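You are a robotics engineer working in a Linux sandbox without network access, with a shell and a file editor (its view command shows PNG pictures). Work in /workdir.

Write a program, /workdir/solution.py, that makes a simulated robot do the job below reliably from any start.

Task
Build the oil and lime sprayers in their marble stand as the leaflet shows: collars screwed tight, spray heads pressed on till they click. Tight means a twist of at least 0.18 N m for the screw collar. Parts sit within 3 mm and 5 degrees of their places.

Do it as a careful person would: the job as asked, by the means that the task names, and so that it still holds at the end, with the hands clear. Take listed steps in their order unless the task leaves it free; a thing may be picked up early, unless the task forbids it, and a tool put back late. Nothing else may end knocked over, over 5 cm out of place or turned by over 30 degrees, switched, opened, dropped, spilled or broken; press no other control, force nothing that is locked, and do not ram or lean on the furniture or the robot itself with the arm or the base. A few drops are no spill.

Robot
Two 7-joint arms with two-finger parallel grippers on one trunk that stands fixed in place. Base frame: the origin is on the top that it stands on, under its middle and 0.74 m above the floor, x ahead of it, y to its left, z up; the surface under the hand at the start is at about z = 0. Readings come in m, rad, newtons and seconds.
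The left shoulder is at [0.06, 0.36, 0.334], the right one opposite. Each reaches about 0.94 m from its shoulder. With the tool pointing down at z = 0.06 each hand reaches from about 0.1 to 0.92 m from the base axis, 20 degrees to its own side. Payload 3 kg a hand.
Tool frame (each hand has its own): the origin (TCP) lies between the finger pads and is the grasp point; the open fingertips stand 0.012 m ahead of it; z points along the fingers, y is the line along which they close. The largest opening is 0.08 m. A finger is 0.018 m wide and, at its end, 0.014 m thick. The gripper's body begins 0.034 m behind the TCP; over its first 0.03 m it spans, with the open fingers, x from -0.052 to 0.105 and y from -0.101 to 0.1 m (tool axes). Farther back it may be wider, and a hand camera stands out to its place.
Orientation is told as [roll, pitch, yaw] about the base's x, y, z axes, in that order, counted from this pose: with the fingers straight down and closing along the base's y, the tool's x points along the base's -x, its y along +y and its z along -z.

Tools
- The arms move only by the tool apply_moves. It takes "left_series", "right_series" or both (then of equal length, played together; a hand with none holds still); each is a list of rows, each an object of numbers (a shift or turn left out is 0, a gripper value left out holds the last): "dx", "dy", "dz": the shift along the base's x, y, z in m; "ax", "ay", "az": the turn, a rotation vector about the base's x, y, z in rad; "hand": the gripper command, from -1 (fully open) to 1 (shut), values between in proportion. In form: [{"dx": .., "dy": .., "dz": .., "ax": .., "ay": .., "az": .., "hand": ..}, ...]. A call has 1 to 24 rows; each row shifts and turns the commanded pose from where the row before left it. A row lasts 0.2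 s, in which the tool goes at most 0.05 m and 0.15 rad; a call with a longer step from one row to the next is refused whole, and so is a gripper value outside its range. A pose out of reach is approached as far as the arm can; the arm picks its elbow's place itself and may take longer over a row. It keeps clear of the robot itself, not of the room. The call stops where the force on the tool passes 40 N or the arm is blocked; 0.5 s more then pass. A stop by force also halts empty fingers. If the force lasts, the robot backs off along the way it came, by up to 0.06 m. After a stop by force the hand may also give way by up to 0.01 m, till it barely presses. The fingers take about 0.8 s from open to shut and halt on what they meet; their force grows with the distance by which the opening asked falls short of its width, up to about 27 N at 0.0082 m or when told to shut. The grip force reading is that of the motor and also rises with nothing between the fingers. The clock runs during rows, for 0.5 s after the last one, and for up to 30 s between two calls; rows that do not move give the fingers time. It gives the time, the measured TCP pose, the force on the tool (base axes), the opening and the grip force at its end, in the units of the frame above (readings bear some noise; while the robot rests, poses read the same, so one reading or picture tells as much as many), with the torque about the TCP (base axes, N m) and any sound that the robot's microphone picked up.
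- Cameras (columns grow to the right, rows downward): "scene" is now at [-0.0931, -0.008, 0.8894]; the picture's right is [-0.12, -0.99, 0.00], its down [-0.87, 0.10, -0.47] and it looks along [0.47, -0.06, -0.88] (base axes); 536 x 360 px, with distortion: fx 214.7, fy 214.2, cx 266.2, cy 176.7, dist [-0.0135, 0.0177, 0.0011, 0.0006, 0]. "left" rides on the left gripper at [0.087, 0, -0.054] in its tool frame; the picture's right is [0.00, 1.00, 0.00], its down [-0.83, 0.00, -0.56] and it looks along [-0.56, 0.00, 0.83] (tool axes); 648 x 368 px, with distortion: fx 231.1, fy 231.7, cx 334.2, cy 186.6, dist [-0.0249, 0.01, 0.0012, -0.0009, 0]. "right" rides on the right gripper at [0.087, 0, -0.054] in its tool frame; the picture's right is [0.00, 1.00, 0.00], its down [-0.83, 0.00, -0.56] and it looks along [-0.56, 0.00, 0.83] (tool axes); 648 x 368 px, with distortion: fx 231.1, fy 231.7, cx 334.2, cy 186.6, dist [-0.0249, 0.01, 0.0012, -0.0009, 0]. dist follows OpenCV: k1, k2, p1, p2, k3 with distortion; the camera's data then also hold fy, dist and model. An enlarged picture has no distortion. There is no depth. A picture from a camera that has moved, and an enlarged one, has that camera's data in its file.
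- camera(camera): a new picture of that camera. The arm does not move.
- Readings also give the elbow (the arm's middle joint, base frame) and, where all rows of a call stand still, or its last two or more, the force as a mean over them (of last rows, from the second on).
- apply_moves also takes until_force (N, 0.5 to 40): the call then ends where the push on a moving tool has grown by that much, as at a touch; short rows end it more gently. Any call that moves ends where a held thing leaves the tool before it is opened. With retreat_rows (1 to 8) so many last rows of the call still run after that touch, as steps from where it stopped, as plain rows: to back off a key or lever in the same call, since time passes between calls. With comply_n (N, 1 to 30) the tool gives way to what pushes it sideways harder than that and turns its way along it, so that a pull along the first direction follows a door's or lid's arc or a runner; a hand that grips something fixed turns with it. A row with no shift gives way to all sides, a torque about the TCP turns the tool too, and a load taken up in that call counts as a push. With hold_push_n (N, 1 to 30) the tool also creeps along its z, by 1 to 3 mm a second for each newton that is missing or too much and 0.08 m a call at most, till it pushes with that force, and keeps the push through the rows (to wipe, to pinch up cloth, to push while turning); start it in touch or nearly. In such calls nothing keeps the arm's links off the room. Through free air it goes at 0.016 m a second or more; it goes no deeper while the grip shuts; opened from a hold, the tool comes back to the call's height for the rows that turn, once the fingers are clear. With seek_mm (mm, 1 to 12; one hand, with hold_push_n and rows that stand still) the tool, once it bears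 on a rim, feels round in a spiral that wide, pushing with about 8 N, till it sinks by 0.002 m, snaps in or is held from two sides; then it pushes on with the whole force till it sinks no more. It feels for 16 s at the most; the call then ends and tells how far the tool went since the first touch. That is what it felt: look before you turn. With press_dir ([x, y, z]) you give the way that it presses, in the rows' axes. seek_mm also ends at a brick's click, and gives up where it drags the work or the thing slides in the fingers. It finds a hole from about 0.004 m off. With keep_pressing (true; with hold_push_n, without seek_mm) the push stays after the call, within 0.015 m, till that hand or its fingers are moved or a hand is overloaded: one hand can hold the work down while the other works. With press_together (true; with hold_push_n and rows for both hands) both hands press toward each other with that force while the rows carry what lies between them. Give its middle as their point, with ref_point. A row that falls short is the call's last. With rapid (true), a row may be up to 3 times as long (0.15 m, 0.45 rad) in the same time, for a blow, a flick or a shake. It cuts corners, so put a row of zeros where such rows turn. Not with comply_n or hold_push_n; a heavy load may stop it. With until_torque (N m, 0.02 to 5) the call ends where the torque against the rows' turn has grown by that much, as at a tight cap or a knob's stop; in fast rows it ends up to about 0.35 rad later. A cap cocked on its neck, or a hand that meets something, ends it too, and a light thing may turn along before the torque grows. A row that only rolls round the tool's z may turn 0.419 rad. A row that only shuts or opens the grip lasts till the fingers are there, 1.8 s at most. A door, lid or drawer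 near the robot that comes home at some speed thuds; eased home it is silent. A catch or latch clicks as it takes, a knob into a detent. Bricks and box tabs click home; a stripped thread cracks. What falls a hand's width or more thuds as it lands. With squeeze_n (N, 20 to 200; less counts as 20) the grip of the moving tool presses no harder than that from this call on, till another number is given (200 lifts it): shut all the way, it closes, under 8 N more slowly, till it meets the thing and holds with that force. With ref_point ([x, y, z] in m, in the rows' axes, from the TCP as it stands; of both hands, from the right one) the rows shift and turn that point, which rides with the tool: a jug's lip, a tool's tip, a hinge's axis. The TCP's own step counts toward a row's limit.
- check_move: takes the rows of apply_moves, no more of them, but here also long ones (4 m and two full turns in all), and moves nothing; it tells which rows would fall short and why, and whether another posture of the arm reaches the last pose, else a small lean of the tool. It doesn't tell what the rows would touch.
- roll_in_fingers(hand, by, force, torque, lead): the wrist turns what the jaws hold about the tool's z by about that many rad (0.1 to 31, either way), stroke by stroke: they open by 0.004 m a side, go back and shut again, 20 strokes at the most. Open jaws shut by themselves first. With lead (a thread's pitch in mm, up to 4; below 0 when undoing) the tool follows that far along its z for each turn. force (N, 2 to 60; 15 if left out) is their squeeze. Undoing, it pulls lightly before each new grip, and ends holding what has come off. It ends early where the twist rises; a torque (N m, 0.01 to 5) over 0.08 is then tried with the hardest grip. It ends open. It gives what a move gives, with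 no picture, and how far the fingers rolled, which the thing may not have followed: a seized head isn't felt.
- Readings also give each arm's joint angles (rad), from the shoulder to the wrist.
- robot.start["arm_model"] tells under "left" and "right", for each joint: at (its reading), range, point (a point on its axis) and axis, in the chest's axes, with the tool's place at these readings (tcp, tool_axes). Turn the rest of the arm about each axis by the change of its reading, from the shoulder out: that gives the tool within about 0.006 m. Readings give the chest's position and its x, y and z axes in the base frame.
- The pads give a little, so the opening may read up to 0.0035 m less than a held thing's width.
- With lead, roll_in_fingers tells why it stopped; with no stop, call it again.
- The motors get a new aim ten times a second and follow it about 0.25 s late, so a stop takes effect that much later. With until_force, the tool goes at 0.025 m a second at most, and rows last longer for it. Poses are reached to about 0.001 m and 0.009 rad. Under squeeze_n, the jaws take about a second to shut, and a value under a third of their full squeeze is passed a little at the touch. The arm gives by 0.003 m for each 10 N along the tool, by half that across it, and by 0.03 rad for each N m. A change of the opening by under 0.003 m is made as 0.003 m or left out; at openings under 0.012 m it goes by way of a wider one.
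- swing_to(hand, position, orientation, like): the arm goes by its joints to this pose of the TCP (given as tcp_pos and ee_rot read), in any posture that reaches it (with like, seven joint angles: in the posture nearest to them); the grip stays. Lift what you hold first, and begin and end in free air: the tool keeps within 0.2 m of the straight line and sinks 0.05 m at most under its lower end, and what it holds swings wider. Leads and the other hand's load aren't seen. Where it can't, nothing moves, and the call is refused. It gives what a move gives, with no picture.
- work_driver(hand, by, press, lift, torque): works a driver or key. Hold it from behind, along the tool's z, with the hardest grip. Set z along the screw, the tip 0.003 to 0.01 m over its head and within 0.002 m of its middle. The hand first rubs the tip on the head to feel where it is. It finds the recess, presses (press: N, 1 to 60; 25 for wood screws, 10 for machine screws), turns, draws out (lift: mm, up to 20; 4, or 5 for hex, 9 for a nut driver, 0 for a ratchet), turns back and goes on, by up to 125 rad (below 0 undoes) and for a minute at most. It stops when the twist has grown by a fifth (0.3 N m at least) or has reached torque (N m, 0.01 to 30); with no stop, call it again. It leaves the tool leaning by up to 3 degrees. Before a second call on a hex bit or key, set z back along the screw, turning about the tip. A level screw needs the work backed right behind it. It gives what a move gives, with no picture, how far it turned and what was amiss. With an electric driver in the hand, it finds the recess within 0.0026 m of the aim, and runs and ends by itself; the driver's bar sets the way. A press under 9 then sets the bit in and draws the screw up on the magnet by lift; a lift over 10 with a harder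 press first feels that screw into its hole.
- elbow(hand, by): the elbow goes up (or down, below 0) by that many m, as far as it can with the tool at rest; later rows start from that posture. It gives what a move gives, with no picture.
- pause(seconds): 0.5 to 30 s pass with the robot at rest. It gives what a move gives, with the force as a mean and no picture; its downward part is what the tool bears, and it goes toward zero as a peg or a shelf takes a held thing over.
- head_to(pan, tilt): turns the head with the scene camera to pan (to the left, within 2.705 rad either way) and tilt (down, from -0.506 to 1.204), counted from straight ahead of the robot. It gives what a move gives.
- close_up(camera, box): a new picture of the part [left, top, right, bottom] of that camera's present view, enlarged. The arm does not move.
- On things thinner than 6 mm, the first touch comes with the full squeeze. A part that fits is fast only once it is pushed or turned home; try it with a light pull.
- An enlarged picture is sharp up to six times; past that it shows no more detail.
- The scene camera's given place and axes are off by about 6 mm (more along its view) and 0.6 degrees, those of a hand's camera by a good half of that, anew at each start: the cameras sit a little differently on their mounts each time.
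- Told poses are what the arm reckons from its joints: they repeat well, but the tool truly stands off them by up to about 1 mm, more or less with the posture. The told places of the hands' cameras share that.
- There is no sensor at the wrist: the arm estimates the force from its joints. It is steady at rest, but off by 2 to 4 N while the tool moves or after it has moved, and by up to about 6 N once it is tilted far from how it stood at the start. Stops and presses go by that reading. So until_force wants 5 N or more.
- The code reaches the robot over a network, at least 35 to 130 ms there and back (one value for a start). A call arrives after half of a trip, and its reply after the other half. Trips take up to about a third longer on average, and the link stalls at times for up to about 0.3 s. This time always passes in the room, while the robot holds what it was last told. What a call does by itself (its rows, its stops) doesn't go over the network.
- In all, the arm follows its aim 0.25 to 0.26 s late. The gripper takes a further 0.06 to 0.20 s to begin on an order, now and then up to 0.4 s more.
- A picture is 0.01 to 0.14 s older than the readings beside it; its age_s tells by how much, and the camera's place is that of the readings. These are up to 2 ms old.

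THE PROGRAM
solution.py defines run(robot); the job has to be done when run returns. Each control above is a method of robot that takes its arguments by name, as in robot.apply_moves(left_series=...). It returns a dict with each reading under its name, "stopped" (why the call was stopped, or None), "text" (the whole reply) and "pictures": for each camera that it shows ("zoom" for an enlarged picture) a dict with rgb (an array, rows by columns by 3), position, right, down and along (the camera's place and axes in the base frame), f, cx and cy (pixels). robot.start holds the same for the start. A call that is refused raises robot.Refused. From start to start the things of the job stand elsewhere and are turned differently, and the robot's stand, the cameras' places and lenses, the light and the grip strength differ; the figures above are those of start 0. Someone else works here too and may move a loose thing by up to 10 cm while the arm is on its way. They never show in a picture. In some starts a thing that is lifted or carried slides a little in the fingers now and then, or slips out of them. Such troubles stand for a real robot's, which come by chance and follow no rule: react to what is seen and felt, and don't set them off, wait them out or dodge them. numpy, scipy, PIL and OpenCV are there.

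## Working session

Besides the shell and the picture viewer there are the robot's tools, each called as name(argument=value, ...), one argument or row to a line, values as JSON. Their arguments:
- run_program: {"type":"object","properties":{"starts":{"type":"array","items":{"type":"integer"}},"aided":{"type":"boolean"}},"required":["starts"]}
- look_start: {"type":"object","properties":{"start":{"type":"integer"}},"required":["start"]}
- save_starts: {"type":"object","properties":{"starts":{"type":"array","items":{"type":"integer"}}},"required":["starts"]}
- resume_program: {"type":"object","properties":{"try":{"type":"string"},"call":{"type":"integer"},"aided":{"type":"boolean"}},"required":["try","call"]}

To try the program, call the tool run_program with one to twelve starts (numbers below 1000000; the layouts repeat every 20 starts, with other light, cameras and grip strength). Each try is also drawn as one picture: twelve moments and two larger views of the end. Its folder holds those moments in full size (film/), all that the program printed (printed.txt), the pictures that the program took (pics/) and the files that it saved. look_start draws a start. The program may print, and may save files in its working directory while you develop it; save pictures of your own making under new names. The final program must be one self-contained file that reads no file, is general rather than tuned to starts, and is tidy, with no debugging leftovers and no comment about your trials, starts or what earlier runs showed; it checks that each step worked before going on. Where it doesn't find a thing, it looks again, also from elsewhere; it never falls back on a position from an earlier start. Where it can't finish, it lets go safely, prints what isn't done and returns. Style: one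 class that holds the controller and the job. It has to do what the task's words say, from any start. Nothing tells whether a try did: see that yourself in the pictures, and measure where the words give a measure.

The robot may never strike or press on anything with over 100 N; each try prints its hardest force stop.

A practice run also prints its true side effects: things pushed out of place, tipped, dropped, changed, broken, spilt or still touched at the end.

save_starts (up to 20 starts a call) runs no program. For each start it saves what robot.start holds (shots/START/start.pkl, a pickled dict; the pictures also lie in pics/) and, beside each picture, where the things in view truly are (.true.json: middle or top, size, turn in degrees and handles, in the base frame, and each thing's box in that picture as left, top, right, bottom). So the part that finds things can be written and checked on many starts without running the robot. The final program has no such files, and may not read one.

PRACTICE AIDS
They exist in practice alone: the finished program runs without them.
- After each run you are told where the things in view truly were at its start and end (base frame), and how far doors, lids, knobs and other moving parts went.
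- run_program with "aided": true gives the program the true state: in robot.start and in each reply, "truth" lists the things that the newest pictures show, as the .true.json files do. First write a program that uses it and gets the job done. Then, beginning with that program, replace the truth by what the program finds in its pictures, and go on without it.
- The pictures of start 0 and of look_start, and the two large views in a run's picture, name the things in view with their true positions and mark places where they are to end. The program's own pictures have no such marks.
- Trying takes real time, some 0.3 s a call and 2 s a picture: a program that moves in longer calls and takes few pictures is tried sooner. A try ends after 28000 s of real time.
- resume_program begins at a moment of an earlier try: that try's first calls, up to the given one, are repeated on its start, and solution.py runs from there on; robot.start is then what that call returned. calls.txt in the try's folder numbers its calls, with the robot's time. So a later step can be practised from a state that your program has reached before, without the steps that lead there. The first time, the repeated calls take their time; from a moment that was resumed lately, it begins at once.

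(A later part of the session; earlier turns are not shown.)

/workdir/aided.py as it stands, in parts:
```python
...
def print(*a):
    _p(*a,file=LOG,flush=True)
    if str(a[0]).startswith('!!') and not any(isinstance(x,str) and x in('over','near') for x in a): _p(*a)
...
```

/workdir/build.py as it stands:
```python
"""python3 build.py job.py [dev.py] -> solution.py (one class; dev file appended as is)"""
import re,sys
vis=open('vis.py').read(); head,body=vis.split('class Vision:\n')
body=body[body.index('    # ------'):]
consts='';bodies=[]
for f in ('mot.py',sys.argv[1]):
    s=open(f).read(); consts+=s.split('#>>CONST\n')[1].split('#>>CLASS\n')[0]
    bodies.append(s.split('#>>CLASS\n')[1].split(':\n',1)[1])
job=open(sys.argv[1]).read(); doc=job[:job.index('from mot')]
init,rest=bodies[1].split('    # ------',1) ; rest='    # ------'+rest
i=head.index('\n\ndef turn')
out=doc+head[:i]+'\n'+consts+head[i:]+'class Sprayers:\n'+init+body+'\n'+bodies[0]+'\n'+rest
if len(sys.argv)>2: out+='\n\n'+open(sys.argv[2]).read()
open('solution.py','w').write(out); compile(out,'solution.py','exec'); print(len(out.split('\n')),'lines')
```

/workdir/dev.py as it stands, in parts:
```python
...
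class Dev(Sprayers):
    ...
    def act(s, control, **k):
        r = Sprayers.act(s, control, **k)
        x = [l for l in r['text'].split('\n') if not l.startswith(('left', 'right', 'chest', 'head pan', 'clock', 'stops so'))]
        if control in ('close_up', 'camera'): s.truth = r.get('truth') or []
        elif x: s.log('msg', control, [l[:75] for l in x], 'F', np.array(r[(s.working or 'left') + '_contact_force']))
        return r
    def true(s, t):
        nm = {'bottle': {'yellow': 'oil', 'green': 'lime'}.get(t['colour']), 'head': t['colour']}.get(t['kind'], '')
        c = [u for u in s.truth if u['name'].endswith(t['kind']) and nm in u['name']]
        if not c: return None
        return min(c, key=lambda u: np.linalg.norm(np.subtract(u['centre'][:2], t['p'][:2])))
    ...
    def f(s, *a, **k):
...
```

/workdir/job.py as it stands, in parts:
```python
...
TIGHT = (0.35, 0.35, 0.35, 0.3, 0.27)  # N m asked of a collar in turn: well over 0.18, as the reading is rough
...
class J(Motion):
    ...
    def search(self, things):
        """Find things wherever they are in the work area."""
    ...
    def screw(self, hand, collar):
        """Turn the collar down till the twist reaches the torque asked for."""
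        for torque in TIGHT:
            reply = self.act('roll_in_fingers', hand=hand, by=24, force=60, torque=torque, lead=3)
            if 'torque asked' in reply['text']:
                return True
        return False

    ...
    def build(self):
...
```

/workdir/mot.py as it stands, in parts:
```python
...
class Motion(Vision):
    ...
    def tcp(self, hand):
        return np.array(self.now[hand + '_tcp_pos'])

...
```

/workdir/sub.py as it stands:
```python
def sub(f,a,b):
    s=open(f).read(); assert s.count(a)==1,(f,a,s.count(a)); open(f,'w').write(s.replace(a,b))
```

```bash
cd /workdir && python3 build.py job.py && cp solution.py final_v2.py && (python3 -m pyflakes solution.py 2>&1 | head); awk 'length>120{print FILENAME": "FNR": "length}' solution.py; grep -c "^class " solution.py; python3 - <<'E'
import ast,re
s=open('/workdir/solution.py').read(); t=ast.parse(s)
names=[n.name for n in ast.walk(t) if isinstance(n,ast.FunctionDef)]+[x.id for n in t.body if isinstance(n,ast.Assign) for x in n.targets]
for n in names:
    if len(re.findall(r'\b'+n+r'\b',s))<2: print('unused',n)
import collections
c=[n for n in t.body if isinstance(n,ast.ClassDef)][0]
print([k for k,v in collections.Counter(f.name for f in c.body if isinstance(f,ast.FunctionDef)).items() if v>1])
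E
sed -n '/standing up a bottle/,/setting it in/p' solution.py; sed -n 1,30p solution.py
```

```text
1351 lines
python3.13: No module named pyflakes
1
unused __init__
[]
    # ---------------------------------------------------------------- standing up a bottle that has tipped over

    def study(self, bottle):
        """Fit a tipped bottle to views from two sides; tells whether they bear it out."""
        middle, views = bottle['p'] + bottle['R'] @ self.shapes['bottle']['waist'], []
        for hand in self.hands_for(middle)[:1]:
            self.make_ready(hand)
            for aside in (-0.9, 0.9):
                self.hover(hand, middle, self.from_shoulder(hand, middle)[1] + aside - SIDES[hand] * np.pi / 4, 0.08)
                views.append(self.look(hand, middle, 0.085))
        best = dict(bottle, match=0.0)
        trials = [bottle, *(trial for view in views for trial in self.tipped_fits(bottle, view, middle, 0.035))]
        for _ in range(3 if views else 0):
            fits = [self.fit(trial, views, TIPPED_SPREAD, self.others(bottle)) for trial in trials]
            best = max([best, *fits], key=itemgetter('match'))
            trials = self.look_alikes(best)
        if best['match'] < FOUND['tipped bottle']:
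            bottle['refuted'].append(bottle['p'])
            return False
        self.update(bottle, best)
        for view in views:
            self.check_neighbours(view, bottle, middle)
        return not self.is_upright(bottle)

    @staticmethod
    def look_alikes(bottle):
        """The bottle rolled, and turned end for end, about the middle of its labels."""
        label = np.array([0, 0, 0.046])
        for angles in itertools.product(np.arange(4) * np.pi / 8, (0, np.pi)):
            axes = bottle['R'] @ Rotation.from_euler('zx', angles).as_matrix()
            yield dict(bottle, p=bottle['p'] + (bottle['R'] - axes) @ label, R=axes)

    def tipped_grips(self, foot, axis, last_tilt, others, margin=0.001):
        """Grips across a bottle on that foot and axis that have room, and can turn it to the last tilt."""
        tilt, bearing = np.arccos(axis[2]), np.arctan2(axis[1], axis[0])
        if last_tilt:
            plans = [(along, lean) for lean in (0.0, -0.4, 0.4, -0.7) for along in (0.05, 0.07, 0.03, 0.015)]
        else:
            plans = [(PARTS['bottle']['grip'], share * tilt) for share in (0.5, 0.65, 0.35, 0.8, 0.2, 0.0)]
        for (along, towards_neck), higher, way in itertools.product(plans, (0.004, 0.012), (1, -1)):
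            point = foot + along * axis + [0, 0, higher]
            lean, last_lean = way * towards_neck, way * (towards_neck + last_tilt - tilt)
            for hand in self.hands_for(point) if -0.95 < last_lean < 1.1 else []:
                yaw = self.winding(hand, point, bearing + (way < 0) * np.pi)[0]
                if self.may_lean(hand, point, yaw, lean, others, margin):
                    yield dict(hand=hand, point=point, yaw=yaw, lean=lean, height=PARTS['bottle']['grip'],
                               way=way, last_lean=last_lean, last_tilt=last_tilt)

    def reach_for(self, bottle):
        """Bring a hand over a tipped bottle, to turn it upright or else to lay it in the open; gives the grip."""
        for last_tilt in (0.0, np.pi / 2):
            for grip in self.tipped_grips(bottle['p'], bottle['R'][:, 2], last_tilt, self.others(bottle)):
                hand, point, yaw, lean = POSE(grip)
                self.make_ready(hand)
                if self.reaches(hand, point, yaw, lean):
                    self.hover(hand, point, yaw, 0.07)
                    if self.hover(hand, point, yaw, 0.07, lean) and self.settle(hand, point + [0, 0, 0.05], yaw):
                        return grip
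                    self.straighten(hand)
        raise RuntimeError('no hand can get at the bottle that has tipped over')

    def straighten(self, hand):
        self.hover(hand, self.tcp(hand) * [1, 1, 0], self.yaw(hand))

    def set_downs(self, hand, bottle):
        """Places and yaws to set the held bottle down with, on free spots where it can be taken up again."""
        way, lean, tilt = itemgetter('way', 'last_lean', 'last_tilt')(self.held)
        others, start = self.others(bottle), self.tcp(hand)
        spots = [np.array([x, y, self.floor_under([x, y, 0]) + 0.022 * np.sin(tilt)])
                 for x in np.arange(0.13, 0.41, 0.03) for y in np.arange(-0.3, 0.31, 0.03)]
        spots.sort(key=lambda spot: np.linalg.norm(spot - start) + 0.2 * (not self.tray_under(spot)))
        for foot, heading in itertools.product(spots, np.radians([0, 45, -45, 90, -90, 135, -135, 180])):
            yaw = self.winding(hand, foot, heading)[0]
            point, axis = foot - turn(yaw, lean) @ self.held['p'], turn(yaw, way * tilt)[:, 2]
            posts = np.array([[*(foot + along * axis)[:2], 0.04, 0, 1] for along in (0, 0.04, 0.08)])
            if posts[:, 0].min() < 0.12 or self.gap(posts, others) < 0 or hand not in self.hands_for(point):
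                continue
            again = map(POSE, self.tipped_grips(foot, axis, 0.0, others, 0.01)) if tilt else [(hand, point, yaw, 0.0)]
            if (self.may_lean(hand, point, yaw, lean, others, 0.01) and self.reaches(hand, point, yaw, lean)
                    and any(self.reaches(*pose) for pose in again)):
                yield point, yaw

    def stand_up(self, bottle):
        """Take a tipped bottle with the hand leaning one way, and set it down with the hand leaning the other."""
        is_tipped = self.study(bottle)
        if is_tipped:
            grip = self.reach_for(bottle)
            hand = grip['hand']
            if not self.lower(hand, 0.05, 8)['stopped'] and self.close_on(hand, bottle, grip, spare=0.013):
                self.held['p'][1] = 0.0
                self.set_down(hand, bottle)
            self.straighten(hand)
        if not is_tipped or self.is_upright(bottle):
            bottle.update(p=np.r_[bottle['p'][:2], self.floor_under(bottle['p'])], R=turn(self.heading(bottle)))

    def set_down(self, hand, bottle):
        """Carry the tipped bottle to a free spot, turn it as planned and let it go there."""
        height, places = 0.28, self.set_downs(hand, bottle)
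        while self.still_holds(hand, bottle):
            self.rise(hand, height, step=0.02)
            self.lean = 0.0
            self.move(hand, self.tcp(hand))
            point, yaw = next(places, (None, None))
            if point is None:
                raise RuntimeError('found no spot to set the bottle down on')
            self.move(hand, [*point[:2], height], yaw, step=0.03)
            self.lean = self.held['last_lean']
            if self.move(hand, [*point[:2], height], yaw) and self.move(hand, point + [0, 0, 0.025], yaw, step=0.02):
                self.lower(hand, 0.035, 7)
                self.jaws(hand, 0.07)
                self.held = None
                return
        self.give_up_grip(hand, bottle)

    # ---------------------------------------------------------------- setting it in
"""Builds the oil and lime sprayers in their marble stand.

Things are found by laying wire models of them on the edges in the pictures: first roughly with
the scene camera, then closely with the hand cameras, whose mounts are measured on the stand.
The parts go in as the leaflet shows: bottles, pumps, collars, spray heads. Each step is checked
by feel and by sight, and is done over where it did not work.
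"""
import contextlib
import functools
import itertools
from operator import itemgetter

import cv2
import numpy as np
from scipy.optimize import least_squares
from scipy.spatial.transform import Rotation

MM = 0.001
AROUND = ((1, 0), (0, 1), (-1, 0), (0, -1))
ROOM_TONE = np.array([1.13, 1.0, 0.81])  # each camera's colours are balanced to give the room this mean colour

# Shapes in mm, in each thing's own frame (origin under its middle, z up, front towards -y).
# solids: upright prisms (x, y, half length, half width, corner radius, foot, top, visible edges:
#         t = top rim, f = foot rim, s = sides); rims: level outlines (x, y, half length, half
#         width, corner radius, height); labels: (middle, half side, half side, colour);
# walls: the prisms to keep clear of, where they are not the solids; grain: the size of its details.
SHAPES = {
    'stand': dict(
        solids=[(0, 0, 78, 40, 0.3, 0, 30, 'tfs')],
        labels=[((x, -32.9, 30), (20, 0, 0), (0, 5.2, 0), c) for x, c in ((-37, 'yellow'), (37, 'green'))],
```

run_program(
  starts=[210,211,212,213,214,215,216,217,218,219,220,221],
)

```text
start 210: the program ran to its end; ended at 654 s after 350 calls; force stops 0; side effects: none; picture: runs/057_start210/film.png
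truly, at the start (base frame, m): marble stand middle [0.297, 0.01, 0.015], turned 136.0 degrees; oil sprayer bottle middle [0.364, 0.261, 0.056], turned -95.0 degrees; spray pump middle [0.371, -0.152, 0.074], turned -92.0 degrees; lime juice bottle middle [0.356, 0.171, 0.056], turned -95.0 degrees; spray pump middle [0.368, -0.224, 0.074], turned -92.0 degrees; screw collar middle [0.281, -0.144, 0.012], turned -92.0 degrees; yellow spray head middle [0.269, 0.183, 0.013], turned -95.0 degrees; screw collar middle [0.278, -0.224, 0.012], turned -92.0 degrees; green spray head middle [0.276, 0.263, 0.013], turned -95.0 degrees; sprayer leaflet middle [0.566, -0.017, 0.133], turned -89.0 degrees; pump holder middle [0.369, -0.188, 0.056], turned -92.0 degrees; orange napkin middle [0.464, -0.425, 0.019], its own corners [[0.526, -0.39, 0.018], [0.559, -0.511, 0.021], [0.444, -0.545, 0.001], [0.387, -0.32, 0.001]], 38% lying open; black tray middle [0.324, -0.186, 0.007], turned -92.0 degrees
truly, at the end (base frame, m): marble stand middle [0.297, 0.011, 0.015], turned 135.0 degrees; oil sprayer bottle middle [0.323, -0.016, 0.06], turned -46.0 degrees; lime juice bottle middle [0.27, 0.036, 0.06], turned -135.0 degrees; spray pump middle [0.27, 0.037, 0.079], turned -58.0 degrees; screw collar middle [0.323, -0.016, 0.109], turned 62.0 degrees; yellow spray head middle [0.323, -0.016, 0.139], turned 136.0 degrees; screw collar middle [0.27, 0.036, 0.109], turned -123.0 degrees; green spray head middle [0.27, 0.037, 0.139], turned 137.0 degrees

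start 211: the program ran to its end; ended at 617 s after 329 calls; force stops 0; side effects: none; picture: runs/057_start211/film.png
truly, at the start (base frame, m): marble stand middle [0.355, 0.049, 0.015], turned -19.0 degrees; oil sprayer bottle middle [0.365, 0.27, 0.056], turned -90.0 degrees; spray pump middle [0.366, -0.169, 0.074], turned -91.0 degrees; lime juice bottle middle [0.365, 0.18, 0.056], turned -90.0 degrees; spray pump middle [0.365, -0.241, 0.074], turned -91.0 degrees; screw collar middle [0.276, -0.163, 0.012], turned -91.0 degrees; yellow spray head middle [0.277, 0.185, 0.013], turned -90.0 degrees; screw collar middle [0.275, -0.243, 0.012], turned -91.0 degrees; green spray head middle [0.277, 0.265, 0.013], turned -90.0 degrees; sprayer leaflet middle [0.577, 0.005, 0.133], turned -96.0 degrees; grey tray middle [0.325, 0.225, 0.007], turned -90.0 degrees; pump holder middle [0.365, -0.205, 0.056], turned -91.0 degrees; black tray middle [0.32, -0.204, 0.007], turned -91.0 degrees
truly, at the end (base frame, m): marble stand middle [0.354, 0.049, 0.015], turned -21.0 degrees; oil sprayer bottle middle [0.32, 0.062, 0.06], turned -109.0 degrees; lime juice bottle middle [0.39, 0.036, 0.06], turned -110.0 degrees; spray pump middle [0.39, 0.036, 0.079], turned -112.0 degrees; screw collar middle [0.32, 0.062, 0.109], turned -89.0 degrees; yellow spray head middle [0.32, 0.062, 0.139], turned -19.0 degrees; screw collar middle [0.39, 0.036, 0.109], turned 84.0 degrees; green spray head middle [0.39, 0.036, 0.139], turned -21.0 degrees

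start 212: the program ran to its end; ended at 635 s after 321 calls; force stops 0; side effects: none; picture: runs/057_start212/film.png
truly, at the start (base frame, m): marble stand middle [0.314, -0.088, 0.015], turned 52.0 degrees; oil sprayer bottle middle [0.365, 0.17, 0.056], turned -90.0 degrees; spray pump middle [0.363, -0.265, 0.074], turned -92.0 degrees; lime juice bottle middle [0.365, 0.08, 0.056], turned -90.0 degrees; spray pump middle [0.36, -0.337, 0.074], turned -92.0 degrees; screw collar middle [0.273, -0.257, 0.012], turned -92.0 degrees; yellow spray head middle [0.277, 0.085, 0.013], turned -90.0 degrees; screw collar middle [0.27, -0.337, 0.012], turned -92.0 degrees; green spray head middle [0.277, 0.165, 0.013], turned -90.0 degrees; sprayer leaflet middle [0.559, -0.018, 0.133], turned -92.0 degrees; orange napkin middle [0.464, -0.525, 0.019], its own corners [[0.526, -0.49, 0.018], [0.559, -0.611, 0.021], [0.444, -0.645, 0.001], [0.387, -0.42, 0.001]], 38% lying open; pump holder middle [0.361, -0.301, 0.056], turned -92.0 degrees; black tray middle [0.317, -0.299, 0.007], turned -92.0 degrees; grey tray middle [0.325, 0.125, 0.007], turned -90.0 degrees
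truly, at the end (base frame, m): marble stand middle [0.314, -0.088, 0.015], turned 52.0 degrees; oil sprayer bottle middle [0.292, -0.117, 0.06], turned -38.0 degrees; lime juice bottle middle [0.337, -0.059, 0.06], turned -127.0 degrees; spray pump middle [0.337, -0.06, 0.079], turned -35.0 degrees; screw collar middle [0.292, -0.117, 0.109], turned -109.0 degrees; yellow spray head middle [0.292, -0.117, 0.139], turned 53.0 degrees; screw collar middle [0.337, -0.059, 0.109], turned 144.0 degrees; green spray head middle [0.337, -0.06, 0.139], turned 51.0 degrees

start 213: the program ran to its end; ended at 693 s after 465 calls; force stops 0; side effects: none; picture: runs/057_start213/film.png
truly, at the start (base frame, m): marble stand middle [0.27, 0.07, 0.015], turned 167.0 degrees; oil sprayer bottle middle [0.315, 0.32, 0.056], turned -90.0 degrees; spray pump middle [0.317, -0.111, 0.074], turned -94.0 degrees; lime juice bottle middle [0.315, 0.23, 0.056], turned -90.0 degrees; spray pump middle [0.312, -0.183, 0.074], turned -94.0 degrees; screw collar middle [0.228, -0.101, 0.012], turned -94.0 degrees; yellow spray head middle [0.227, 0.235, 0.013], turned -90.0 degrees; screw collar middle [0.222, -0.18, 0.012], turned -94.0 degrees; green spray head middle [0.227, 0.315, 0.013], turned -90.0 degrees; sprayer leaflet middle [0.524, 0.064, 0.133], turned -86.0 degrees; pump holder middle [0.315, -0.147, 0.056], turned -94.0 degrees; black tray middle [0.27, -0.144, 0.007], turned -94.0 degrees; orange napkin middle [0.414, -0.375, 0.019], its own corners [[0.476, -0.34, 0.018], [0.509, -0.461, 0.021], [0.394, -0.495, 0.001], [0.337, -0.27, 0.001]], 38% lying open; grey tray middle [0.275, 0.275, 0.007], turned -90.0 degrees
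truly, at the end (base frame, m): marble stand middle [0.27, 0.07, 0.015], turned 167.0 degrees; oil sprayer bottle middle [0.306, 0.061, 0.06], turned -12.0 degrees; spray pump middle [0.233, 0.078, 0.079], turned -99.0 degrees; lime juice bottle middle [0.234, 0.078, 0.06], turned -102.0 degrees; screw collar middle [0.306, 0.061, 0.109], turned 108.0 degrees; yellow spray head middle [0.306, 0.062, 0.139], turned 168.0 degrees; screw collar middle [0.234, 0.078, 0.109], turned -99.0 degrees; green spray head middle [0.233, 0.078, 0.139], turned 168.0 degrees

start 214: the program ran to its end; ended at 663 s after 328 calls; force stops 0; side effects: none; picture: runs/057_start214/film.png
truly, at the start (base frame, m): marble stand middle [0.36, 0.036, 0.015], turned -173.0 degrees; oil sprayer bottle middle [0.361, 0.261, 0.056], turned -92.0 degrees; spray pump middle [0.364, -0.151, 0.074], turned -93.0 degrees; lime juice bottle middle [0.357, 0.171, 0.056], turned -92.0 degrees; spray pump middle [0.36, -0.223, 0.074], turned -93.0 degrees; screw collar middle [0.274, -0.142, 0.012], turned -93.0 degrees; yellow spray head middle [0.269, 0.18, 0.013], turned -92.0 degrees; screw collar middle [0.27, -0.221, 0.012], turned -93.0 degrees; green spray head middle [0.272, 0.26, 0.013], turned -92.0 degrees; sprayer leaflet middle [0.572, -0.031, 0.133], turned -92.0 degrees; pump holder middle [0.362, -0.187, 0.056], turned -93.0 degrees; black tray middle [0.317, -0.184, 0.007], turned -93.0 degrees; orange napkin middle [0.464, -0.425, 0.019], its own corners [[0.526, -0.39, 0.018], [0.559, -0.511, 0.021], [0.444, -0.545, 0.001], [0.387, -0.32, 0.001]], 38% lying open; grey tray middle [0.319, 0.218, 0.007], turned -92.0 degrees
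truly, at the end (base frame, m): marble stand middle [0.359, 0.039, 0.015], turned -179.0 degrees; oil sprayer bottle middle [0.396, 0.04, 0.06], turned 2.0 degrees; spray pump middle [0.322, 0.039, 0.079], turned -93.0 degrees; lime juice bottle middle [0.322, 0.039, 0.06], turned -88.0 degrees; spray pump middle [0.396, 0.04, 0.079], turned -105.0 degrees; screw collar middle [0.396, 0.04, 0.109], turned 107.0 degrees; yellow spray head middle [0.396, 0.04, 0.139], turned -180.0 degrees; screw collar middle [0.322, 0.039, 0.109], turned -75.0 degrees; green spray head middle [0.322, 0.039, 0.139], turned -179.0 degrees

start 215: the program ran to its end; ended at 626 s after 325 calls; force stops 0; side effects: none; picture: runs/057_start215/film.png
truly, at the start (base frame, m): marble stand middle [0.358, 0.031, 0.015], turned -128.0 degrees; oil sprayer bottle middle [0.365, 0.27, 0.056], turned -90.0 degrees; spray pump middle [0.357, -0.17, 0.074], turned -90.0 degrees; lime juice bottle middle [0.365, 0.18, 0.056], turned -90.0 degrees; spray pump middle [0.357, -0.242, 0.074], turned -90.0 degrees; screw collar middle [0.267, -0.166, 0.012], turned -90.0 degrees; yellow spray head middle [0.277, 0.185, 0.013], turned -90.0 degrees; screw collar middle [0.267, -0.246, 0.012], turned -90.0 degrees; green spray head middle [0.277, 0.265, 0.013], turned -90.0 degrees; sprayer leaflet middle [0.577, 0.04, 0.133], turned -89.0 degrees; grey tray middle [0.325, 0.225, 0.007], turned -90.0 degrees; pump holder middle [0.357, -0.206, 0.056], turned -90.0 degrees; orange napkin middle [0.464, -0.425, 0.019], its own corners [[0.526, -0.39, 0.018], [0.559, -0.511, 0.021], [0.444, -0.545, 0.001], [0.387, -0.32, 0.001]], 38% lying open; black tray middle [0.312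, -0.206, 0.007], turned -90.0 degrees
truly, at the end (base frame, m): marble stand middle [0.358, 0.031, 0.015], turned -128.0 degrees; oil sprayer bottle middle [0.381, 0.061, 0.06], turned 52.0 degrees; spray pump middle [0.381, 0.06, 0.079], turned -41.0 degrees; lime juice bottle middle [0.335, 0.002, 0.06], turned -128.0 degrees; spray pump middle [0.335, 0.002, 0.079], turned -129.0 degrees; screw collar middle [0.381, 0.061, 0.109], turned 162.0 degrees; yellow spray head middle [0.381, 0.06, 0.139], turned -128.0 degrees; screw collar middle [0.335, 0.002, 0.109], turned -115.0 degrees; green spray head middle [0.335, 0.002, 0.139], turned -127.0 degrees

start 216: the program ran to its end; ended at 676 s after 360 calls; force stops 0; side effects: none; picture: runs/057_start216/film.png
truly, at the start (base frame, m): marble stand middle [0.35, -0.099, 0.015], turned 150.0 degrees; oil sprayer bottle middle [0.352, 0.15, 0.056], turned -81.0 degrees; spray pump middle [0.371, -0.269, 0.074], turned -98.0 degrees; lime juice bottle middle [0.367, 0.061, 0.056], turned -81.0 degrees; spray pump middle [0.361, -0.34, 0.074], turned -98.0 degrees; screw collar middle [0.282, -0.253, 0.012], turned -98.0 degrees; screw collar middle [0.271, -0.332, 0.012], turned -98.0 degrees; sprayer leaflet middle [0.578, -0.07, 0.133], turned -87.0 degrees; orange napkin middle [0.464, -0.525, 0.019], its own corners [[0.527, -0.49, 0.018], [0.559, -0.611, 0.021], [0.444, -0.645, 0.001], [0.387, -0.42, 0.001]], 38% lying open; pump holder middle [0.366, -0.304, 0.056], turned -98.0 degrees; black tray middle [0.321, -0.298, 0.007], turned -98.0 degrees; grey tray middle [0.32, 0.099, 0.007], turned -81.0 degrees
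truly, at the end (base frame, m): marble stand middle [0.351, -0.097, 0.015], turned 147.0 degrees; oil sprayer bottle middle [0.382, -0.117, 0.06], turned -123.0 degrees; spray pump middle [0.319, -0.078, 0.079], turned -124.0 degrees; lime juice bottle middle [0.32, -0.077, 0.06], turned -33.0 degrees; spray pump middle [0.382, -0.118, 0.079], turned -122.0 degrees; screw collar middle [0.382, -0.117, 0.109], turned 71.0 degrees; yellow spray head middle [0.382, -0.118, 0.139], turned 147.0 degrees; screw collar middle [0.32, -0.077, 0.109], turned -108.0 degrees; green spray head middle [0.319, -0.078, 0.139], turned 148.0 degrees

start 217: the program ran to its end; ended at 701 s after 372 calls; force stops 0; side effects: none; picture: runs/057_start217/film.png
truly, at the start (base frame, m): marble stand middle [0.294, -0.011, 0.015], turned -169.0 degrees; oil sprayer bottle middle [0.299, 0.22, 0.056], turned -88.0 degrees; spray pump middle [0.32, -0.219, 0.074], turned -90.0 degrees; lime juice bottle middle [0.302, 0.13, 0.056], turned -88.0 degrees; spray pump middle [0.32, -0.291, 0.074], turned -90.0 degrees; screw collar middle [0.23, -0.215, 0.012], turned -90.0 degrees; yellow spray head middle [0.214, 0.132, 0.013], turned -88.0 degrees; screw collar middle [0.23, -0.295, 0.012], turned -90.0 degrees; green spray head middle [0.211, 0.212, 0.013], turned -88.0 degrees; sprayer leaflet middle [0.527, -0.118, 0.133], turned -91.0 degrees; pump holder middle [0.32, -0.255, 0.056], turned -90.0 degrees; orange napkin middle [0.414, -0.475, 0.019], its own corners [[0.477, -0.44, 0.018], [0.509, -0.561, 0.021], [0.394, -0.595, 0.001], [0.337, -0.37, 0.001]], 38% lying open; black tray middle [0.275, -0.255, 0.007], turned -90.0 degrees
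truly, at the end (base frame, m): marble stand middle [0.294, -0.011, 0.015], turned -169.0 degrees; oil sprayer bottle middle [0.331, -0.003, 0.06], turned -79.0 degrees; spray pump middle [0.331, -0.004, 0.079], turned -83.0 degrees; lime juice bottle middle [0.258, -0.018, 0.06], turned -79.0 degrees; spray pump middle [0.257, -0.018, 0.079], turned -81.0 degrees; screw collar middle [0.331, -0.003, 0.109], turned 125.0 degrees; yellow spray head middle [0.331, -0.004, 0.139], turned -170.0 degrees; screw collar middle [0.258, -0.018, 0.109], turned -65.0 degrees; green spray head middle [0.257, -0.018, 0.139], turned -167.0 degrees

start 218: the program ran to its end; ended at 657 s after 350 calls; force stops 0; side effects: none; picture: runs/057_start218/film.png
truly, at the start (base frame, m): marble stand middle [0.226, 0.067, 0.015], turned 31.0 degrees; oil sprayer bottle middle [0.314, 0.304, 0.056], turned -90.0 degrees; spray pump middle [0.323, -0.105, 0.074], turned -93.0 degrees; lime juice bottle middle [0.315, 0.214, 0.056], turned -90.0 degrees; spray pump middle [0.32, -0.177, 0.074], turned -93.0 degrees; screw collar middle [0.234, -0.097, 0.012], turned -93.0 degrees; yellow spray head middle [0.227, 0.219, 0.013], turned -90.0 degrees; screw collar middle [0.23, -0.177, 0.012], turned -93.0 degrees; green spray head middle [0.226, 0.299, 0.013], turned -90.0 degrees; sprayer leaflet middle [0.512, 0.017, 0.133], turned -93.0 degrees; pump holder middle [0.322, -0.141, 0.056], turned -93.0 degrees; orange napkin middle [0.414, -0.375, 0.019], its own corners [[0.476, -0.34, 0.018], [0.509, -0.461, 0.021], [0.394, -0.495, 0.001], [0.337, -0.27, 0.001]], 38% lying open; black tray middle [0.277, -0.139, 0.007], turned -93.0 degrees
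truly, at the end (base frame, m): marble stand middle [0.226, 0.068, 0.015], turned 28.0 degrees; oil sprayer bottle middle [0.194, 0.05, 0.06], turned -151.0 degrees; spray pump middle [0.259, 0.087, 0.079], turned -62.0 degrees; lime juice bottle middle [0.259, 0.086, 0.06], turned -62.0 degrees; spray pump middle [0.194, 0.05, 0.079], turned -62.0 degrees; screw collar middle [0.194, 0.05, 0.109], turned -32.0 degrees; yellow spray head middle [0.194, 0.05, 0.139], turned 28.0 degrees; screw collar middle [0.259, 0.086, 0.109], turned 117.0 degrees; green spray head middle [0.259, 0.087, 0.139], turned 30.0 degrees

start 219: the program ran to its end; ended at 689 s after 358 calls; force stops 0; side effects: none; picture: runs/057_start219/film.png
truly, at the start (base frame, m): marble stand middle [0.249, -0.09, 0.015], turned 158.0 degrees; oil sprayer bottle middle [0.317, 0.167, 0.056], turned -90.0 degrees; spray pump middle [0.302, -0.252, 0.074], turned -84.0 degrees; lime juice bottle middle [0.317, 0.077, 0.056], turned -90.0 degrees; spray pump middle [0.31, -0.324, 0.074], turned -84.0 degrees; screw collar middle [0.212, -0.258, 0.012], turned -84.0 degrees; yellow spray head middle [0.229, 0.082, 0.013], turned -90.0 degrees; screw collar middle [0.221, -0.338, 0.012], turned -84.0 degrees; green spray head middle [0.229, 0.162, 0.013], turned -90.0 degrees; sprayer leaflet middle [0.525, -0.096, 0.133], turned -90.0 degrees; orange napkin middle [0.414, -0.525, 0.019], its own corners [[0.477, -0.49, 0.018], [0.509, -0.611, 0.021], [0.394, -0.645, 0.001], [0.337, -0.42, 0.001]], 38% lying open; pump holder middle [0.306, -0.288, 0.056], turned -84.0 degrees; grey tray middle [0.277, 0.122, 0.007], turned -90.0 degrees; black tray middle [0.261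, -0.293, 0.007], turned -84.0 degrees
truly, at the end (base frame, m): marble stand middle [0.248, -0.092, 0.015], turned 143.0 degrees; oil sprayer bottle middle [0.278, -0.114, 0.06], turned -36.0 degrees; spray pump middle [0.278, -0.115, 0.079], turned -130.0 degrees; lime juice bottle middle [0.218, -0.07, 0.06], turned -126.0 degrees; spray pump middle [0.218, -0.069, 0.079], turned -125.0 degrees; screw collar middle [0.278, -0.114, 0.109], turned 69.0 degrees; yellow spray head middle [0.278, -0.115, 0.139], turned 144.0 degrees; screw collar middle [0.218, -0.07, 0.109], turned -117.0 degrees; green spray head middle [0.218, -0.069, 0.139], turned 144.0 degrees

start 220: the program ran to its end; ended at 685 s after 347 calls; force stops 0; side effects: none; picture: runs/057_start220/film.png
truly, at the start (base frame, m): marble stand middle [0.35, -0.095, 0.015], turned -141.0 degrees; oil sprayer bottle middle [0.365, 0.17, 0.056], turned -90.0 degrees; spray pump middle [0.358, -0.26, 0.074], turned -81.0 degrees; lime juice bottle middle [0.365, 0.08, 0.056], turned -90.0 degrees; spray pump middle [0.369, -0.331, 0.074], turned -81.0 degrees; screw collar middle [0.269, -0.27, 0.012], turned -81.0 degrees; yellow spray head middle [0.277, 0.085, 0.013], turned -90.0 degrees; screw collar middle [0.281, -0.349, 0.012], turned -81.0 degrees; green spray head middle [0.277, 0.165, 0.013], turned -90.0 degrees; sprayer leaflet middle [0.566, -0.146, 0.133], turned -87.0 degrees; orange napkin middle [0.464, -0.525, 0.019], its own corners [[0.527, -0.49, 0.018], [0.559, -0.611, 0.021], [0.444, -0.645, 0.001], [0.387, -0.42, 0.001]], 38% lying open; pump holder middle [0.364, -0.295, 0.056], turned -81.0 degrees; black tray middle [0.319, -0.302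, 0.007], turned -81.0 degrees; grey tray middle [0.325, 0.125, 0.007], turned -90.0 degrees
truly, at the end (base frame, m): marble stand middle [0.348, -0.094, 0.015], turned -142.0 degrees; oil sprayer bottle middle [0.378, -0.071, 0.06], turned -142.0 degrees; spray pump middle [0.377, -0.071, 0.079], turned -49.0 degrees; lime juice bottle middle [0.318, -0.116, 0.06], turned -54.0 degrees; spray pump middle [0.318, -0.117, 0.079], turned -178.0 degrees; screw collar middle [0.378, -0.071, 0.109], turned 151.0 degrees; yellow spray head middle [0.377, -0.071, 0.139], turned -140.0 degrees; screw collar middle [0.318, -0.116, 0.109], turned -128.0 degrees; green spray head middle [0.318, -0.117, 0.139], turned -142.0 degrees

start 221: the program ran to its end; ended at 703 s after 372 calls; force stops 0; side effects: none; picture: runs/057_start221/film.png
truly, at the start (base frame, m): marble stand middle [0.288, -0.035, 0.015], turned -14.0 degrees; oil sprayer bottle middle [0.365, 0.27, 0.056], turned -90.0 degrees; spray pump middle [0.357, -0.166, 0.074], turned -87.0 degrees; lime juice bottle middle [0.365, 0.18, 0.056], turned -90.0 degrees; spray pump middle [0.36, -0.238, 0.074], turned -87.0 degrees; screw collar middle [0.266, -0.167, 0.012], turned -87.0 degrees; yellow spray head middle [0.277, 0.185, 0.013], turned -90.0 degrees; screw collar middle [0.27, -0.246, 0.012], turned -87.0 degrees; green spray head middle [0.277, 0.265, 0.013], turned -90.0 degrees; sprayer leaflet middle [0.57, -0.005, 0.133], turned -81.0 degrees; pump holder middle [0.358, -0.202, 0.056], turned -87.0 degrees; grey tray middle [0.325, 0.225, 0.007], turned -90.0 degrees; black tray middle [0.313, -0.204, 0.007], turned -87.0 degrees; orange napkin middle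 [0.464, -0.425, 0.019], its own corners [[0.526, -0.39, 0.018], [0.559, -0.511, 0.021], [0.444, -0.545, 0.001], [0.387, -0.32, 0.001]], 38% lying open
truly, at the end (base frame, m): marble stand middle [0.288, -0.036, 0.015], turned -15.0 degrees; oil sprayer bottle middle [0.252, -0.026, 0.06], turned 165.0 degrees; lime juice bottle middle [0.323, -0.045, 0.06], turned -104.0 degrees; spray pump middle [0.323, -0.045, 0.079], turned -103.0 degrees; screw collar middle [0.252, -0.026, 0.109], turned -77.0 degrees; yellow spray head middle [0.252, -0.026, 0.139], turned -14.0 degrees; screw collar middle [0.323, -0.045, 0.109], turned 89.0 degrees; green spray head middle [0.323, -0.045, 0.139], turned -15.0 degrees
```

```bash
cd /workdir; cp job.py job_v4.bak; cp vis.py vis_v4.bak; cp mot.py mot_v4.bak; python3 - <<'E'
import glob,re,numpy as np
for f in sorted(glob.glob('runs/0[34]*_start*/log.txt')):
    L=open(f).read().split('\n'); part=None; hs=[]; rolls=[]
    last=None; out=[]
    for l in L:
        if '====' in l:
            if part and 'collar' in part and first is not None: out.append('%+d (%s)'%((last-first+180)%360-180,''.join(rolls)))
            part=l; first=last; rolls=[]
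        m=re.search(r'upd stand/- at \[.*?\] (-?\d+)deg',l)
        if m: last=int(m[1])
        if 'msg roll_in' in l: rolls.append('T' if 'torque asked' in l else 'n')
    if out and any(abs(int(o.split()[0]))>=4 or 'n' in o for o in out): print(f[5:-8],out)
E
grep -n "roll_in" runs/057_start219/calls.txt; ls runs/057_start219 | head
```

```text
030_start60 ['-1 (nT)', '-1 (T)']
030_start61 ['+0 (T)', '+0 (nT)']
030_start62 ['+0 (T)', '+0 (nT)']
030_start63 ['-8 (nT)', '+0 (T)']
030_start65 ['-1 (T)', '+0 (nT)']
030_start66 ['+0 (T)', '-5 (nT)']
030_start67 ['-3 (T)', '+0 (nT)']
030_start69 ['-1 (T)', '+0 (nT)']
030_start71 ['+0 (T)', '-3 (nT)']
031_start60 ['-3 (nT)']
031_start63 ['-9 (nT)']
031_start66 ['-7 (nT)']
031_start68 ['-5 (T)']
031_start71 ['-9 (T)']
032_start66 ['-7 (T)']
032_start67 ['-11 (T)']
032_start70 ['-11 (nT)']
032_start71 ['-9 (T)']
033_start66 ['-9 (nT)']
033_start67 ['-12 (T)']
036_start64 ['+0 (T)', '-6 (T)']
036_start70 ['+0 (nT)', '-1 (nT)']
036_start72 ['-4 (T)', '+0 (nT)']
036_start73 ['+0 (nT)', '+0 (nT)']
036_start74 ['+0 (nT)', '-1 (T)']
036_start75 ['+0 (nT)', '-1 (T)']
036_start76 ['+0 (nT)', '+0 (T)']
036_start77 ['+0 (nT)', '+0 (nT)']
036_start78 ['-2 (nT)', '+0 (nT)']
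036_start79 ['+0 (nT)', '-2 (T)']
037_start80 ['+0 (nT)', '-1 (T)']
037_start81 ['-8 (nT)', '+0 (nT)']
037_start82 ['+0 (T)', '+0 (nT)']
037_start83 ['+0 (nT)', '+0 (T)']
037_start85 ['-1 (T)', '-1 (nT)']
037_start86 ['-1 (T)', '+0 (nT)']
037_start87 ['-1 (T)', '+0 (nT)']
037_start88 ['+0 (nT)', '+0 (T)']
037_start89 ['-4 (T)', '+0 (nT)']
037_start90 ['+0 (nT)', '-1 (nT)']
037_start91 ['+0 (T)', '+0 (nT)']
038_start1019 ['+0 (nT)', '+0 (T)']
038_start92 ['-3 (T)', '-2 (nT)']
038_start93 ['+0 (nT)', '+0 (T)']
038_start94 ['+0 (nT)', '+0 (T)']
038_start96 ['+0 (nT)', '+0 (T)']
038_start97 ['-3 (nT)', '-8 (T)']
038_start98 ['+0 (T)', '+0 (nT)']
038_start99 ['+0 (nT)', '+0 (T)']
045_start1000 ['+0 (nT)', '+0 (T)']
045_start1017 ['+0 (nT)', '-1 (T)']
045_start2004 ['-5 (T)', '+0 (nT)']
045_start2063 ['+0 (nT)', '-1 (T)']
045_start2069 ['-7 (T)', '-1 (nT)']
045_start2092 ['-1 (T)', '+0 (nT)']
045_start93 ['-1 (nT)', '+0 (T)']
045_start95 ['-2 (nT)', '+0 (T)']
047_start81 ['-7 (T)', '+1 (nT)']
047_start87 ['-1 (T)', '+0 (nT)']
047_start96 ['+1 (nT)', '-1 (T)']
214:214 375.9 s roll_in_fingers
215:215 402.3 s roll_in_fingers
253:253 538.1 s roll_in_fingers
calls.txt
film
film.png
pics
printed.txt
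solution.py
```

```bash
cd /workdir && sed -n 210,217p runs/057_start219/calls.txt; sed -n 250,255p runs/057_start219/calls.txt; cat > mkroll.py <<'E'
import sys
open('solution.py','w').write('''
import numpy as np
def run(robot):
    st = robot.start
    hand = min(('left', 'right'), key=lambda h: st[h + '_tcp_pos'][2])
    for force, torque in %s:
        r = robot.roll_in_fingers(hand=hand, by=24, force=force, torque=torque, lead=3)
        print([l[:200] for l in r['text'].split('\\n') if not l.startswith(('left', 'right', 'chest', 'head pan'))], r[hand + '_ft_torque'], r[hand + '_tcp_pos'][2])
        if 'torque asked' in r['text']: break
''' % sys.argv[1])
E
python3 mkroll.py "[(60,.35)]*4"
```

```text
210 301.7 s apply_moves
211 302.7 s apply_moves
212 303.7 s apply_moves
213 307.3 s apply_moves
214 375.9 s roll_in_fingers
215 402.3 s roll_in_fingers
216 403.3 s apply_moves
217 405.1 s apply_moves
250 442.5 s apply_moves
251 442.6 s close_up
252 459.8 s apply_moves
253 538.1 s roll_in_fingers
254 539.1 s apply_moves
255 540.9 s apply_moves
```

resume_program(
  try="057_start219",
  call=213,
)

```text
start 219: the program ran to its end; ended at 402 s after 2 calls; force stops 0; side effects: none; picture: runs/058_start219/film.png
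truly, at the start (base frame, m): marble stand middle [0.249, -0.09, 0.015], turned 158.0 degrees; oil sprayer bottle middle [0.317, 0.167, 0.056], turned -90.0 degrees; spray pump middle [0.302, -0.252, 0.074], turned -84.0 degrees; lime juice bottle middle [0.317, 0.077, 0.056], turned -90.0 degrees; spray pump middle [0.31, -0.324, 0.074], turned -84.0 degrees; screw collar middle [0.212, -0.258, 0.012], turned -84.0 degrees; yellow spray head middle [0.229, 0.082, 0.013], turned -90.0 degrees; screw collar middle [0.221, -0.338, 0.012], turned -84.0 degrees; green spray head middle [0.229, 0.162, 0.013], turned -90.0 degrees; sprayer leaflet middle [0.525, -0.096, 0.133], turned -90.0 degrees; orange napkin middle [0.414, -0.525, 0.019], its own corners [[0.477, -0.49, 0.018], [0.509, -0.611, 0.021], [0.394, -0.645, 0.001], [0.337, -0.42, 0.001]], 38% lying open; pump holder middle [0.306, -0.288, 0.056], turned -84.0 degrees; grey tray middle [0.277, 0.122, 0.007], turned -90.0 degrees; black tray middle [0.261, -0.293, 0.007], turned -84.0 degrees
truly, at the end (base frame, m): marble stand middle [0.25, -0.087, 0.015], turned 153.0 degrees; oil sprayer bottle middle [0.283, -0.103, 0.06], turned -27.0 degrees; lime juice bottle middle [0.217, -0.07, 0.06], turned -116.0 degrees; spray pump middle [0.217, -0.07, 0.079], turned -115.0 degrees; yellow spray head middle [0.229, 0.082, 0.013], turned -90.0 degrees; screw collar middle [0.259, -0.333, 0.012], turned -84.0 degrees; green spray head middle [0.229, 0.162, 0.013], turned -90.0 degrees; pump holder middle [0.344, -0.283, 0.056], turned -84.0 degrees; black tray middle [0.3, -0.289, 0.007], turned -84.0 degrees; sprayer leaflet middle [0.525, -0.096, 0.133], turned -90.0 degrees; grey tray middle [0.277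, 0.122, 0.007], turned -90.0 degrees
['clock: 375.9', 'fingers rolled: 17.279', 'strokes: 7'] [0.11, 0.21, 0.09] 0.1179
['clock: 402.3', 'fingers rolled: 1.937', 'strokes: 3', 'stopped: the twist at the wrist rose to the torque asked for'] [0.07, 0.28, 0.13] 0.1167
```

```bash
cd /workdir && python3 mkroll.py "[(15,.35)]*4"
```

```text
(no output)
```

resume_program(
  try="057_start219",
  call=213,
)

```text
start 219: the program ran to its end; ended at 401 s after 2 calls; force stops 0; side effects: none; picture: runs/059_start219/film.png
truly, at the start (base frame, m): marble stand middle [0.249, -0.09, 0.015], turned 158.0 degrees; oil sprayer bottle middle [0.317, 0.167, 0.056], turned -90.0 degrees; spray pump middle [0.302, -0.252, 0.074], turned -84.0 degrees; lime juice bottle middle [0.317, 0.077, 0.056], turned -90.0 degrees; spray pump middle [0.31, -0.324, 0.074], turned -84.0 degrees; screw collar middle [0.212, -0.258, 0.012], turned -84.0 degrees; yellow spray head middle [0.229, 0.082, 0.013], turned -90.0 degrees; screw collar middle [0.221, -0.338, 0.012], turned -84.0 degrees; green spray head middle [0.229, 0.162, 0.013], turned -90.0 degrees; sprayer leaflet middle [0.525, -0.096, 0.133], turned -90.0 degrees; orange napkin middle [0.414, -0.525, 0.019], its own corners [[0.477, -0.49, 0.018], [0.509, -0.611, 0.021], [0.394, -0.645, 0.001], [0.337, -0.42, 0.001]], 38% lying open; pump holder middle [0.306, -0.288, 0.056], turned -84.0 degrees; grey tray middle [0.277, 0.122, 0.007], turned -90.0 degrees; black tray middle [0.261, -0.293, 0.007], turned -84.0 degrees
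truly, at the end (base frame, m): marble stand middle [0.249, -0.09, 0.015], turned 158.0 degrees; oil sprayer bottle middle [0.283, -0.104, 0.06], turned -21.0 degrees; spray pump middle [0.283, -0.104, 0.079], turned -122.0 degrees; lime juice bottle middle [0.214, -0.076, 0.06], turned -111.0 degrees; spray pump middle [0.214, -0.077, 0.079], turned -110.0 degrees; screw collar middle [0.283, -0.104, 0.109], turned 87.0 degrees; yellow spray head middle [0.229, 0.082, 0.013], turned -90.0 degrees; screw collar middle [0.259, -0.333, 0.012], turned -84.0 degrees; green spray head middle [0.229, 0.162, 0.013], turned -90.0 degrees; pump holder middle [0.344, -0.283, 0.056], turned -84.0 degrees; black tray middle [0.3, -0.289, 0.007], turned -84.0 degrees; sprayer leaflet middle [0.525, -0.096, 0.133], turned -90.0 degrees; grey tray middle [0.277, 0.122, 0.007], turned -90.0 degrees
['clock: 372.5', 'fingers rolled: 17.279', 'strokes: 7'] [0.03, 0.14, 0.22] 0.1187
['clock: 401.1', 'fingers rolled: 2.67', 'strokes: 3', 'stopped: the twist at the wrist rose to the torque asked for'] [-0.16, 0.05, 0.1] 0.1184
```

```bash
cd /workdir && cat > solution.py <<'E'
import numpy as np
def run(robot):
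    st = robot.start
    hand = min(('left', 'right'), key=lambda h: st[h + '_tcp_pos'][2])
    def show(r):
        print([l[:120] for l in r['text'].split('\n') if not l.startswith(('left', 'right', 'chest', 'head pan', 'clock'))], r[hand + '_ft_torque'])
    def state(tag):
        t = robot.camera(camera=hand)['truth']
        c = min((u for u in t if 'collar' in u['name']), key=lambda u: -u['centre'][2]); b = [u for u in t if 'oil' in u['name']][0]; s = [u for u in t if 'stand' in u['name']][0]
        print(tag, 'rel', c['yaw'] - b['yaw'], 'stand', s['yaw'], 'z', c['centre'][2])
    for k in range(2):
        r = robot.roll_in_fingers(hand=hand, by=24, force=6, lead=3); show(r); state('f6')
    r = robot.apply_moves(**{hand + '_series': [{'az': 0.4}] * 0 + [{}]})
    for sq in (20, 23, 200):
        pass
    for f in (6, 9, 12, 15, 20, 25, 60):
        r = robot.roll_in_fingers(hand=hand, by=0.6, force=f); show(r); state('f%d' % f)
E
```

```text
(no output)
```

resume_program(
  try="057_start219",
  call=213,
  aided=true,
)

```text
start 219: the program ran to its end; ended at 549 s after 19 calls; force stops 0; side effects: none; picture: runs/060_start219/film.png
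truly, at the start (base frame, m): marble stand middle [0.249, -0.09, 0.015], turned 158.0 degrees; oil sprayer bottle middle [0.317, 0.167, 0.056], turned -90.0 degrees; spray pump middle [0.302, -0.252, 0.074], turned -84.0 degrees; lime juice bottle middle [0.317, 0.077, 0.056], turned -90.0 degrees; spray pump middle [0.31, -0.324, 0.074], turned -84.0 degrees; screw collar middle [0.212, -0.258, 0.012], turned -84.0 degrees; yellow spray head middle [0.229, 0.082, 0.013], turned -90.0 degrees; screw collar middle [0.221, -0.338, 0.012], turned -84.0 degrees; green spray head middle [0.229, 0.162, 0.013], turned -90.0 degrees; sprayer leaflet middle [0.525, -0.096, 0.133], turned -90.0 degrees; orange napkin middle [0.414, -0.525, 0.019], its own corners [[0.477, -0.49, 0.018], [0.509, -0.611, 0.021], [0.394, -0.645, 0.001], [0.337, -0.42, 0.001]], 38% lying open; pump holder middle [0.306, -0.288, 0.056], turned -84.0 degrees; grey tray middle [0.277, 0.122, 0.007], turned -90.0 degrees; black tray middle [0.261, -0.293, 0.007], turned -84.0 degrees
truly, at the end (base frame, m): marble stand middle [0.25, -0.085, 0.015], turned 152.0 degrees; oil sprayer bottle middle [0.283, -0.103, 0.06], turned -26.0 degrees; spray pump middle [0.283, -0.102, 0.079], turned -119.0 degrees; lime juice bottle middle [0.217, -0.068, 0.06], turned -116.0 degrees; spray pump middle [0.217, -0.069, 0.079], turned -115.0 degrees; screw collar middle [0.283, -0.103, 0.109], turned 79.0 degrees; yellow spray head middle [0.229, 0.082, 0.013], turned -90.0 degrees; screw collar middle [0.259, -0.333, 0.012], turned -84.0 degrees; green spray head middle [0.229, 0.162, 0.013], turned -90.0 degrees; pump holder middle [0.344, -0.283, 0.056], turned -84.0 degrees; black tray middle [0.3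, -0.289, 0.007], turned -84.0 degrees; sprayer leaflet middle [0.525, -0.096, 0.133], turned -90.0 degrees; grey tray middle [0.277, 0.122, 0.007], turned -90.0 degrees
['fingers rolled: 17.279', 'strokes: 7'] [-0.23, 0.15, 0.07]
f6 rel -143.0 stand 158.0 z 0.11
['fingers rolled: 2.705', 'strokes: 5', 'stopped: it turns too hard, or the strokes slip, at about 0.41 N m'] [0.28, 0.12, 0.06]
f6 rel 110.0 stand 158.0 z 0.109
['fingers rolled: 0.593', 'strokes: 2'] [-0.04, 0.22, 0.14]
f6 rel 110.0 stand 158.0 z 0.109
['fingers rolled: 0.593', 'strokes: 1'] [0.29, 0.22, 0.16]
f9 rel 110.0 stand 158.0 z 0.109
['fingers rolled: 0.593', 'strokes: 3'] [0.22, 0.05, 0.09]
f12 rel 110.0 stand 158.0 z 0.109
['fingers rolled: 0.593', 'strokes: 3'] [-0.06, -0.01, 0.12]
f15 rel 110.0 stand 158.0 z 0.109
['fingers rolled: 0.384', 'strokes: 3', 'stopped: it turns too hard, or the strokes slip, at about 0.55 N m'] [-0.16, 0.16, 0.3]
f20 rel 108.0 stand 158.0 z 0.109
['fingers rolled: 0.593', 'strokes: 2'] [-0.07, 0.15, 0.09]
f25 rel 107.0 stand 158.0 z 0.109
['fingers rolled: 0.122', 'strokes: 2', 'stopped: it turns too hard, or the strokes slip, at about 0.64 N m'] [0.18, 0.01, 0.16]
f60 rel 105.0 stand 152.0 z 0.109
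```

```bash
cd /workdir && python3 - <<'E'
from sub import sub
sub('job.py','''        """Turn the collar down till the twist reaches the torque asked for."""
        for torque in TIGHT:
            reply = self.act('roll_in_fingers', hand=hand, by=24, force=60, torque=torque, lead=3)''','''        """Turn the collar down till the twist reaches the torque asked for, in a grip too light to drag the stand."""
        for torque in TIGHT:
            reply = self.act('roll_in_fingers', hand=hand, by=24, force=20, torque=torque, lead=3)''')
s=open('dev.py').read()
s=s[:s.index('def run(robot)')]+'''class Tq(Dev):
    def state(s, hand, part):
        t = s.robot.camera(camera=hand)['truth']; s.truth = t
        c = [u for u in t if 'collar' in u['name'] and u['centre'][2] > 0.1 and np.linalg.norm(np.subtract(u['centre'][:2], s.tcp(hand)[:2])) < 0.02]
        b = s.true(s.parts['bottle', part['colour']]); st = s.true(s.stand)
        return 'rel %s stand %s' % (c and b and c[0]['yaw'] - b['yaw'], st and st['yaw'])
    def screw(s, hand, part):
        a = s.state(hand, part); ok = Dev.screw(s, hand, part); b = s.state(hand, part)
        s.act('roll_in_fingers', hand=hand, by=0.6, force=14)
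        print('|', ok, a.split('stand')[1], '>', b, '>', s.state(hand, part), end=' ')
        return ok
    def install(s, part):
        if part['kind'] != 'head': Dev.install(s, part)
def run(robot):
    Tq(robot).build()
'''
open('dev_t.py','w').write(s)
E
python3 build.py job.py dev_t.py
```

```text
1437 lines
```

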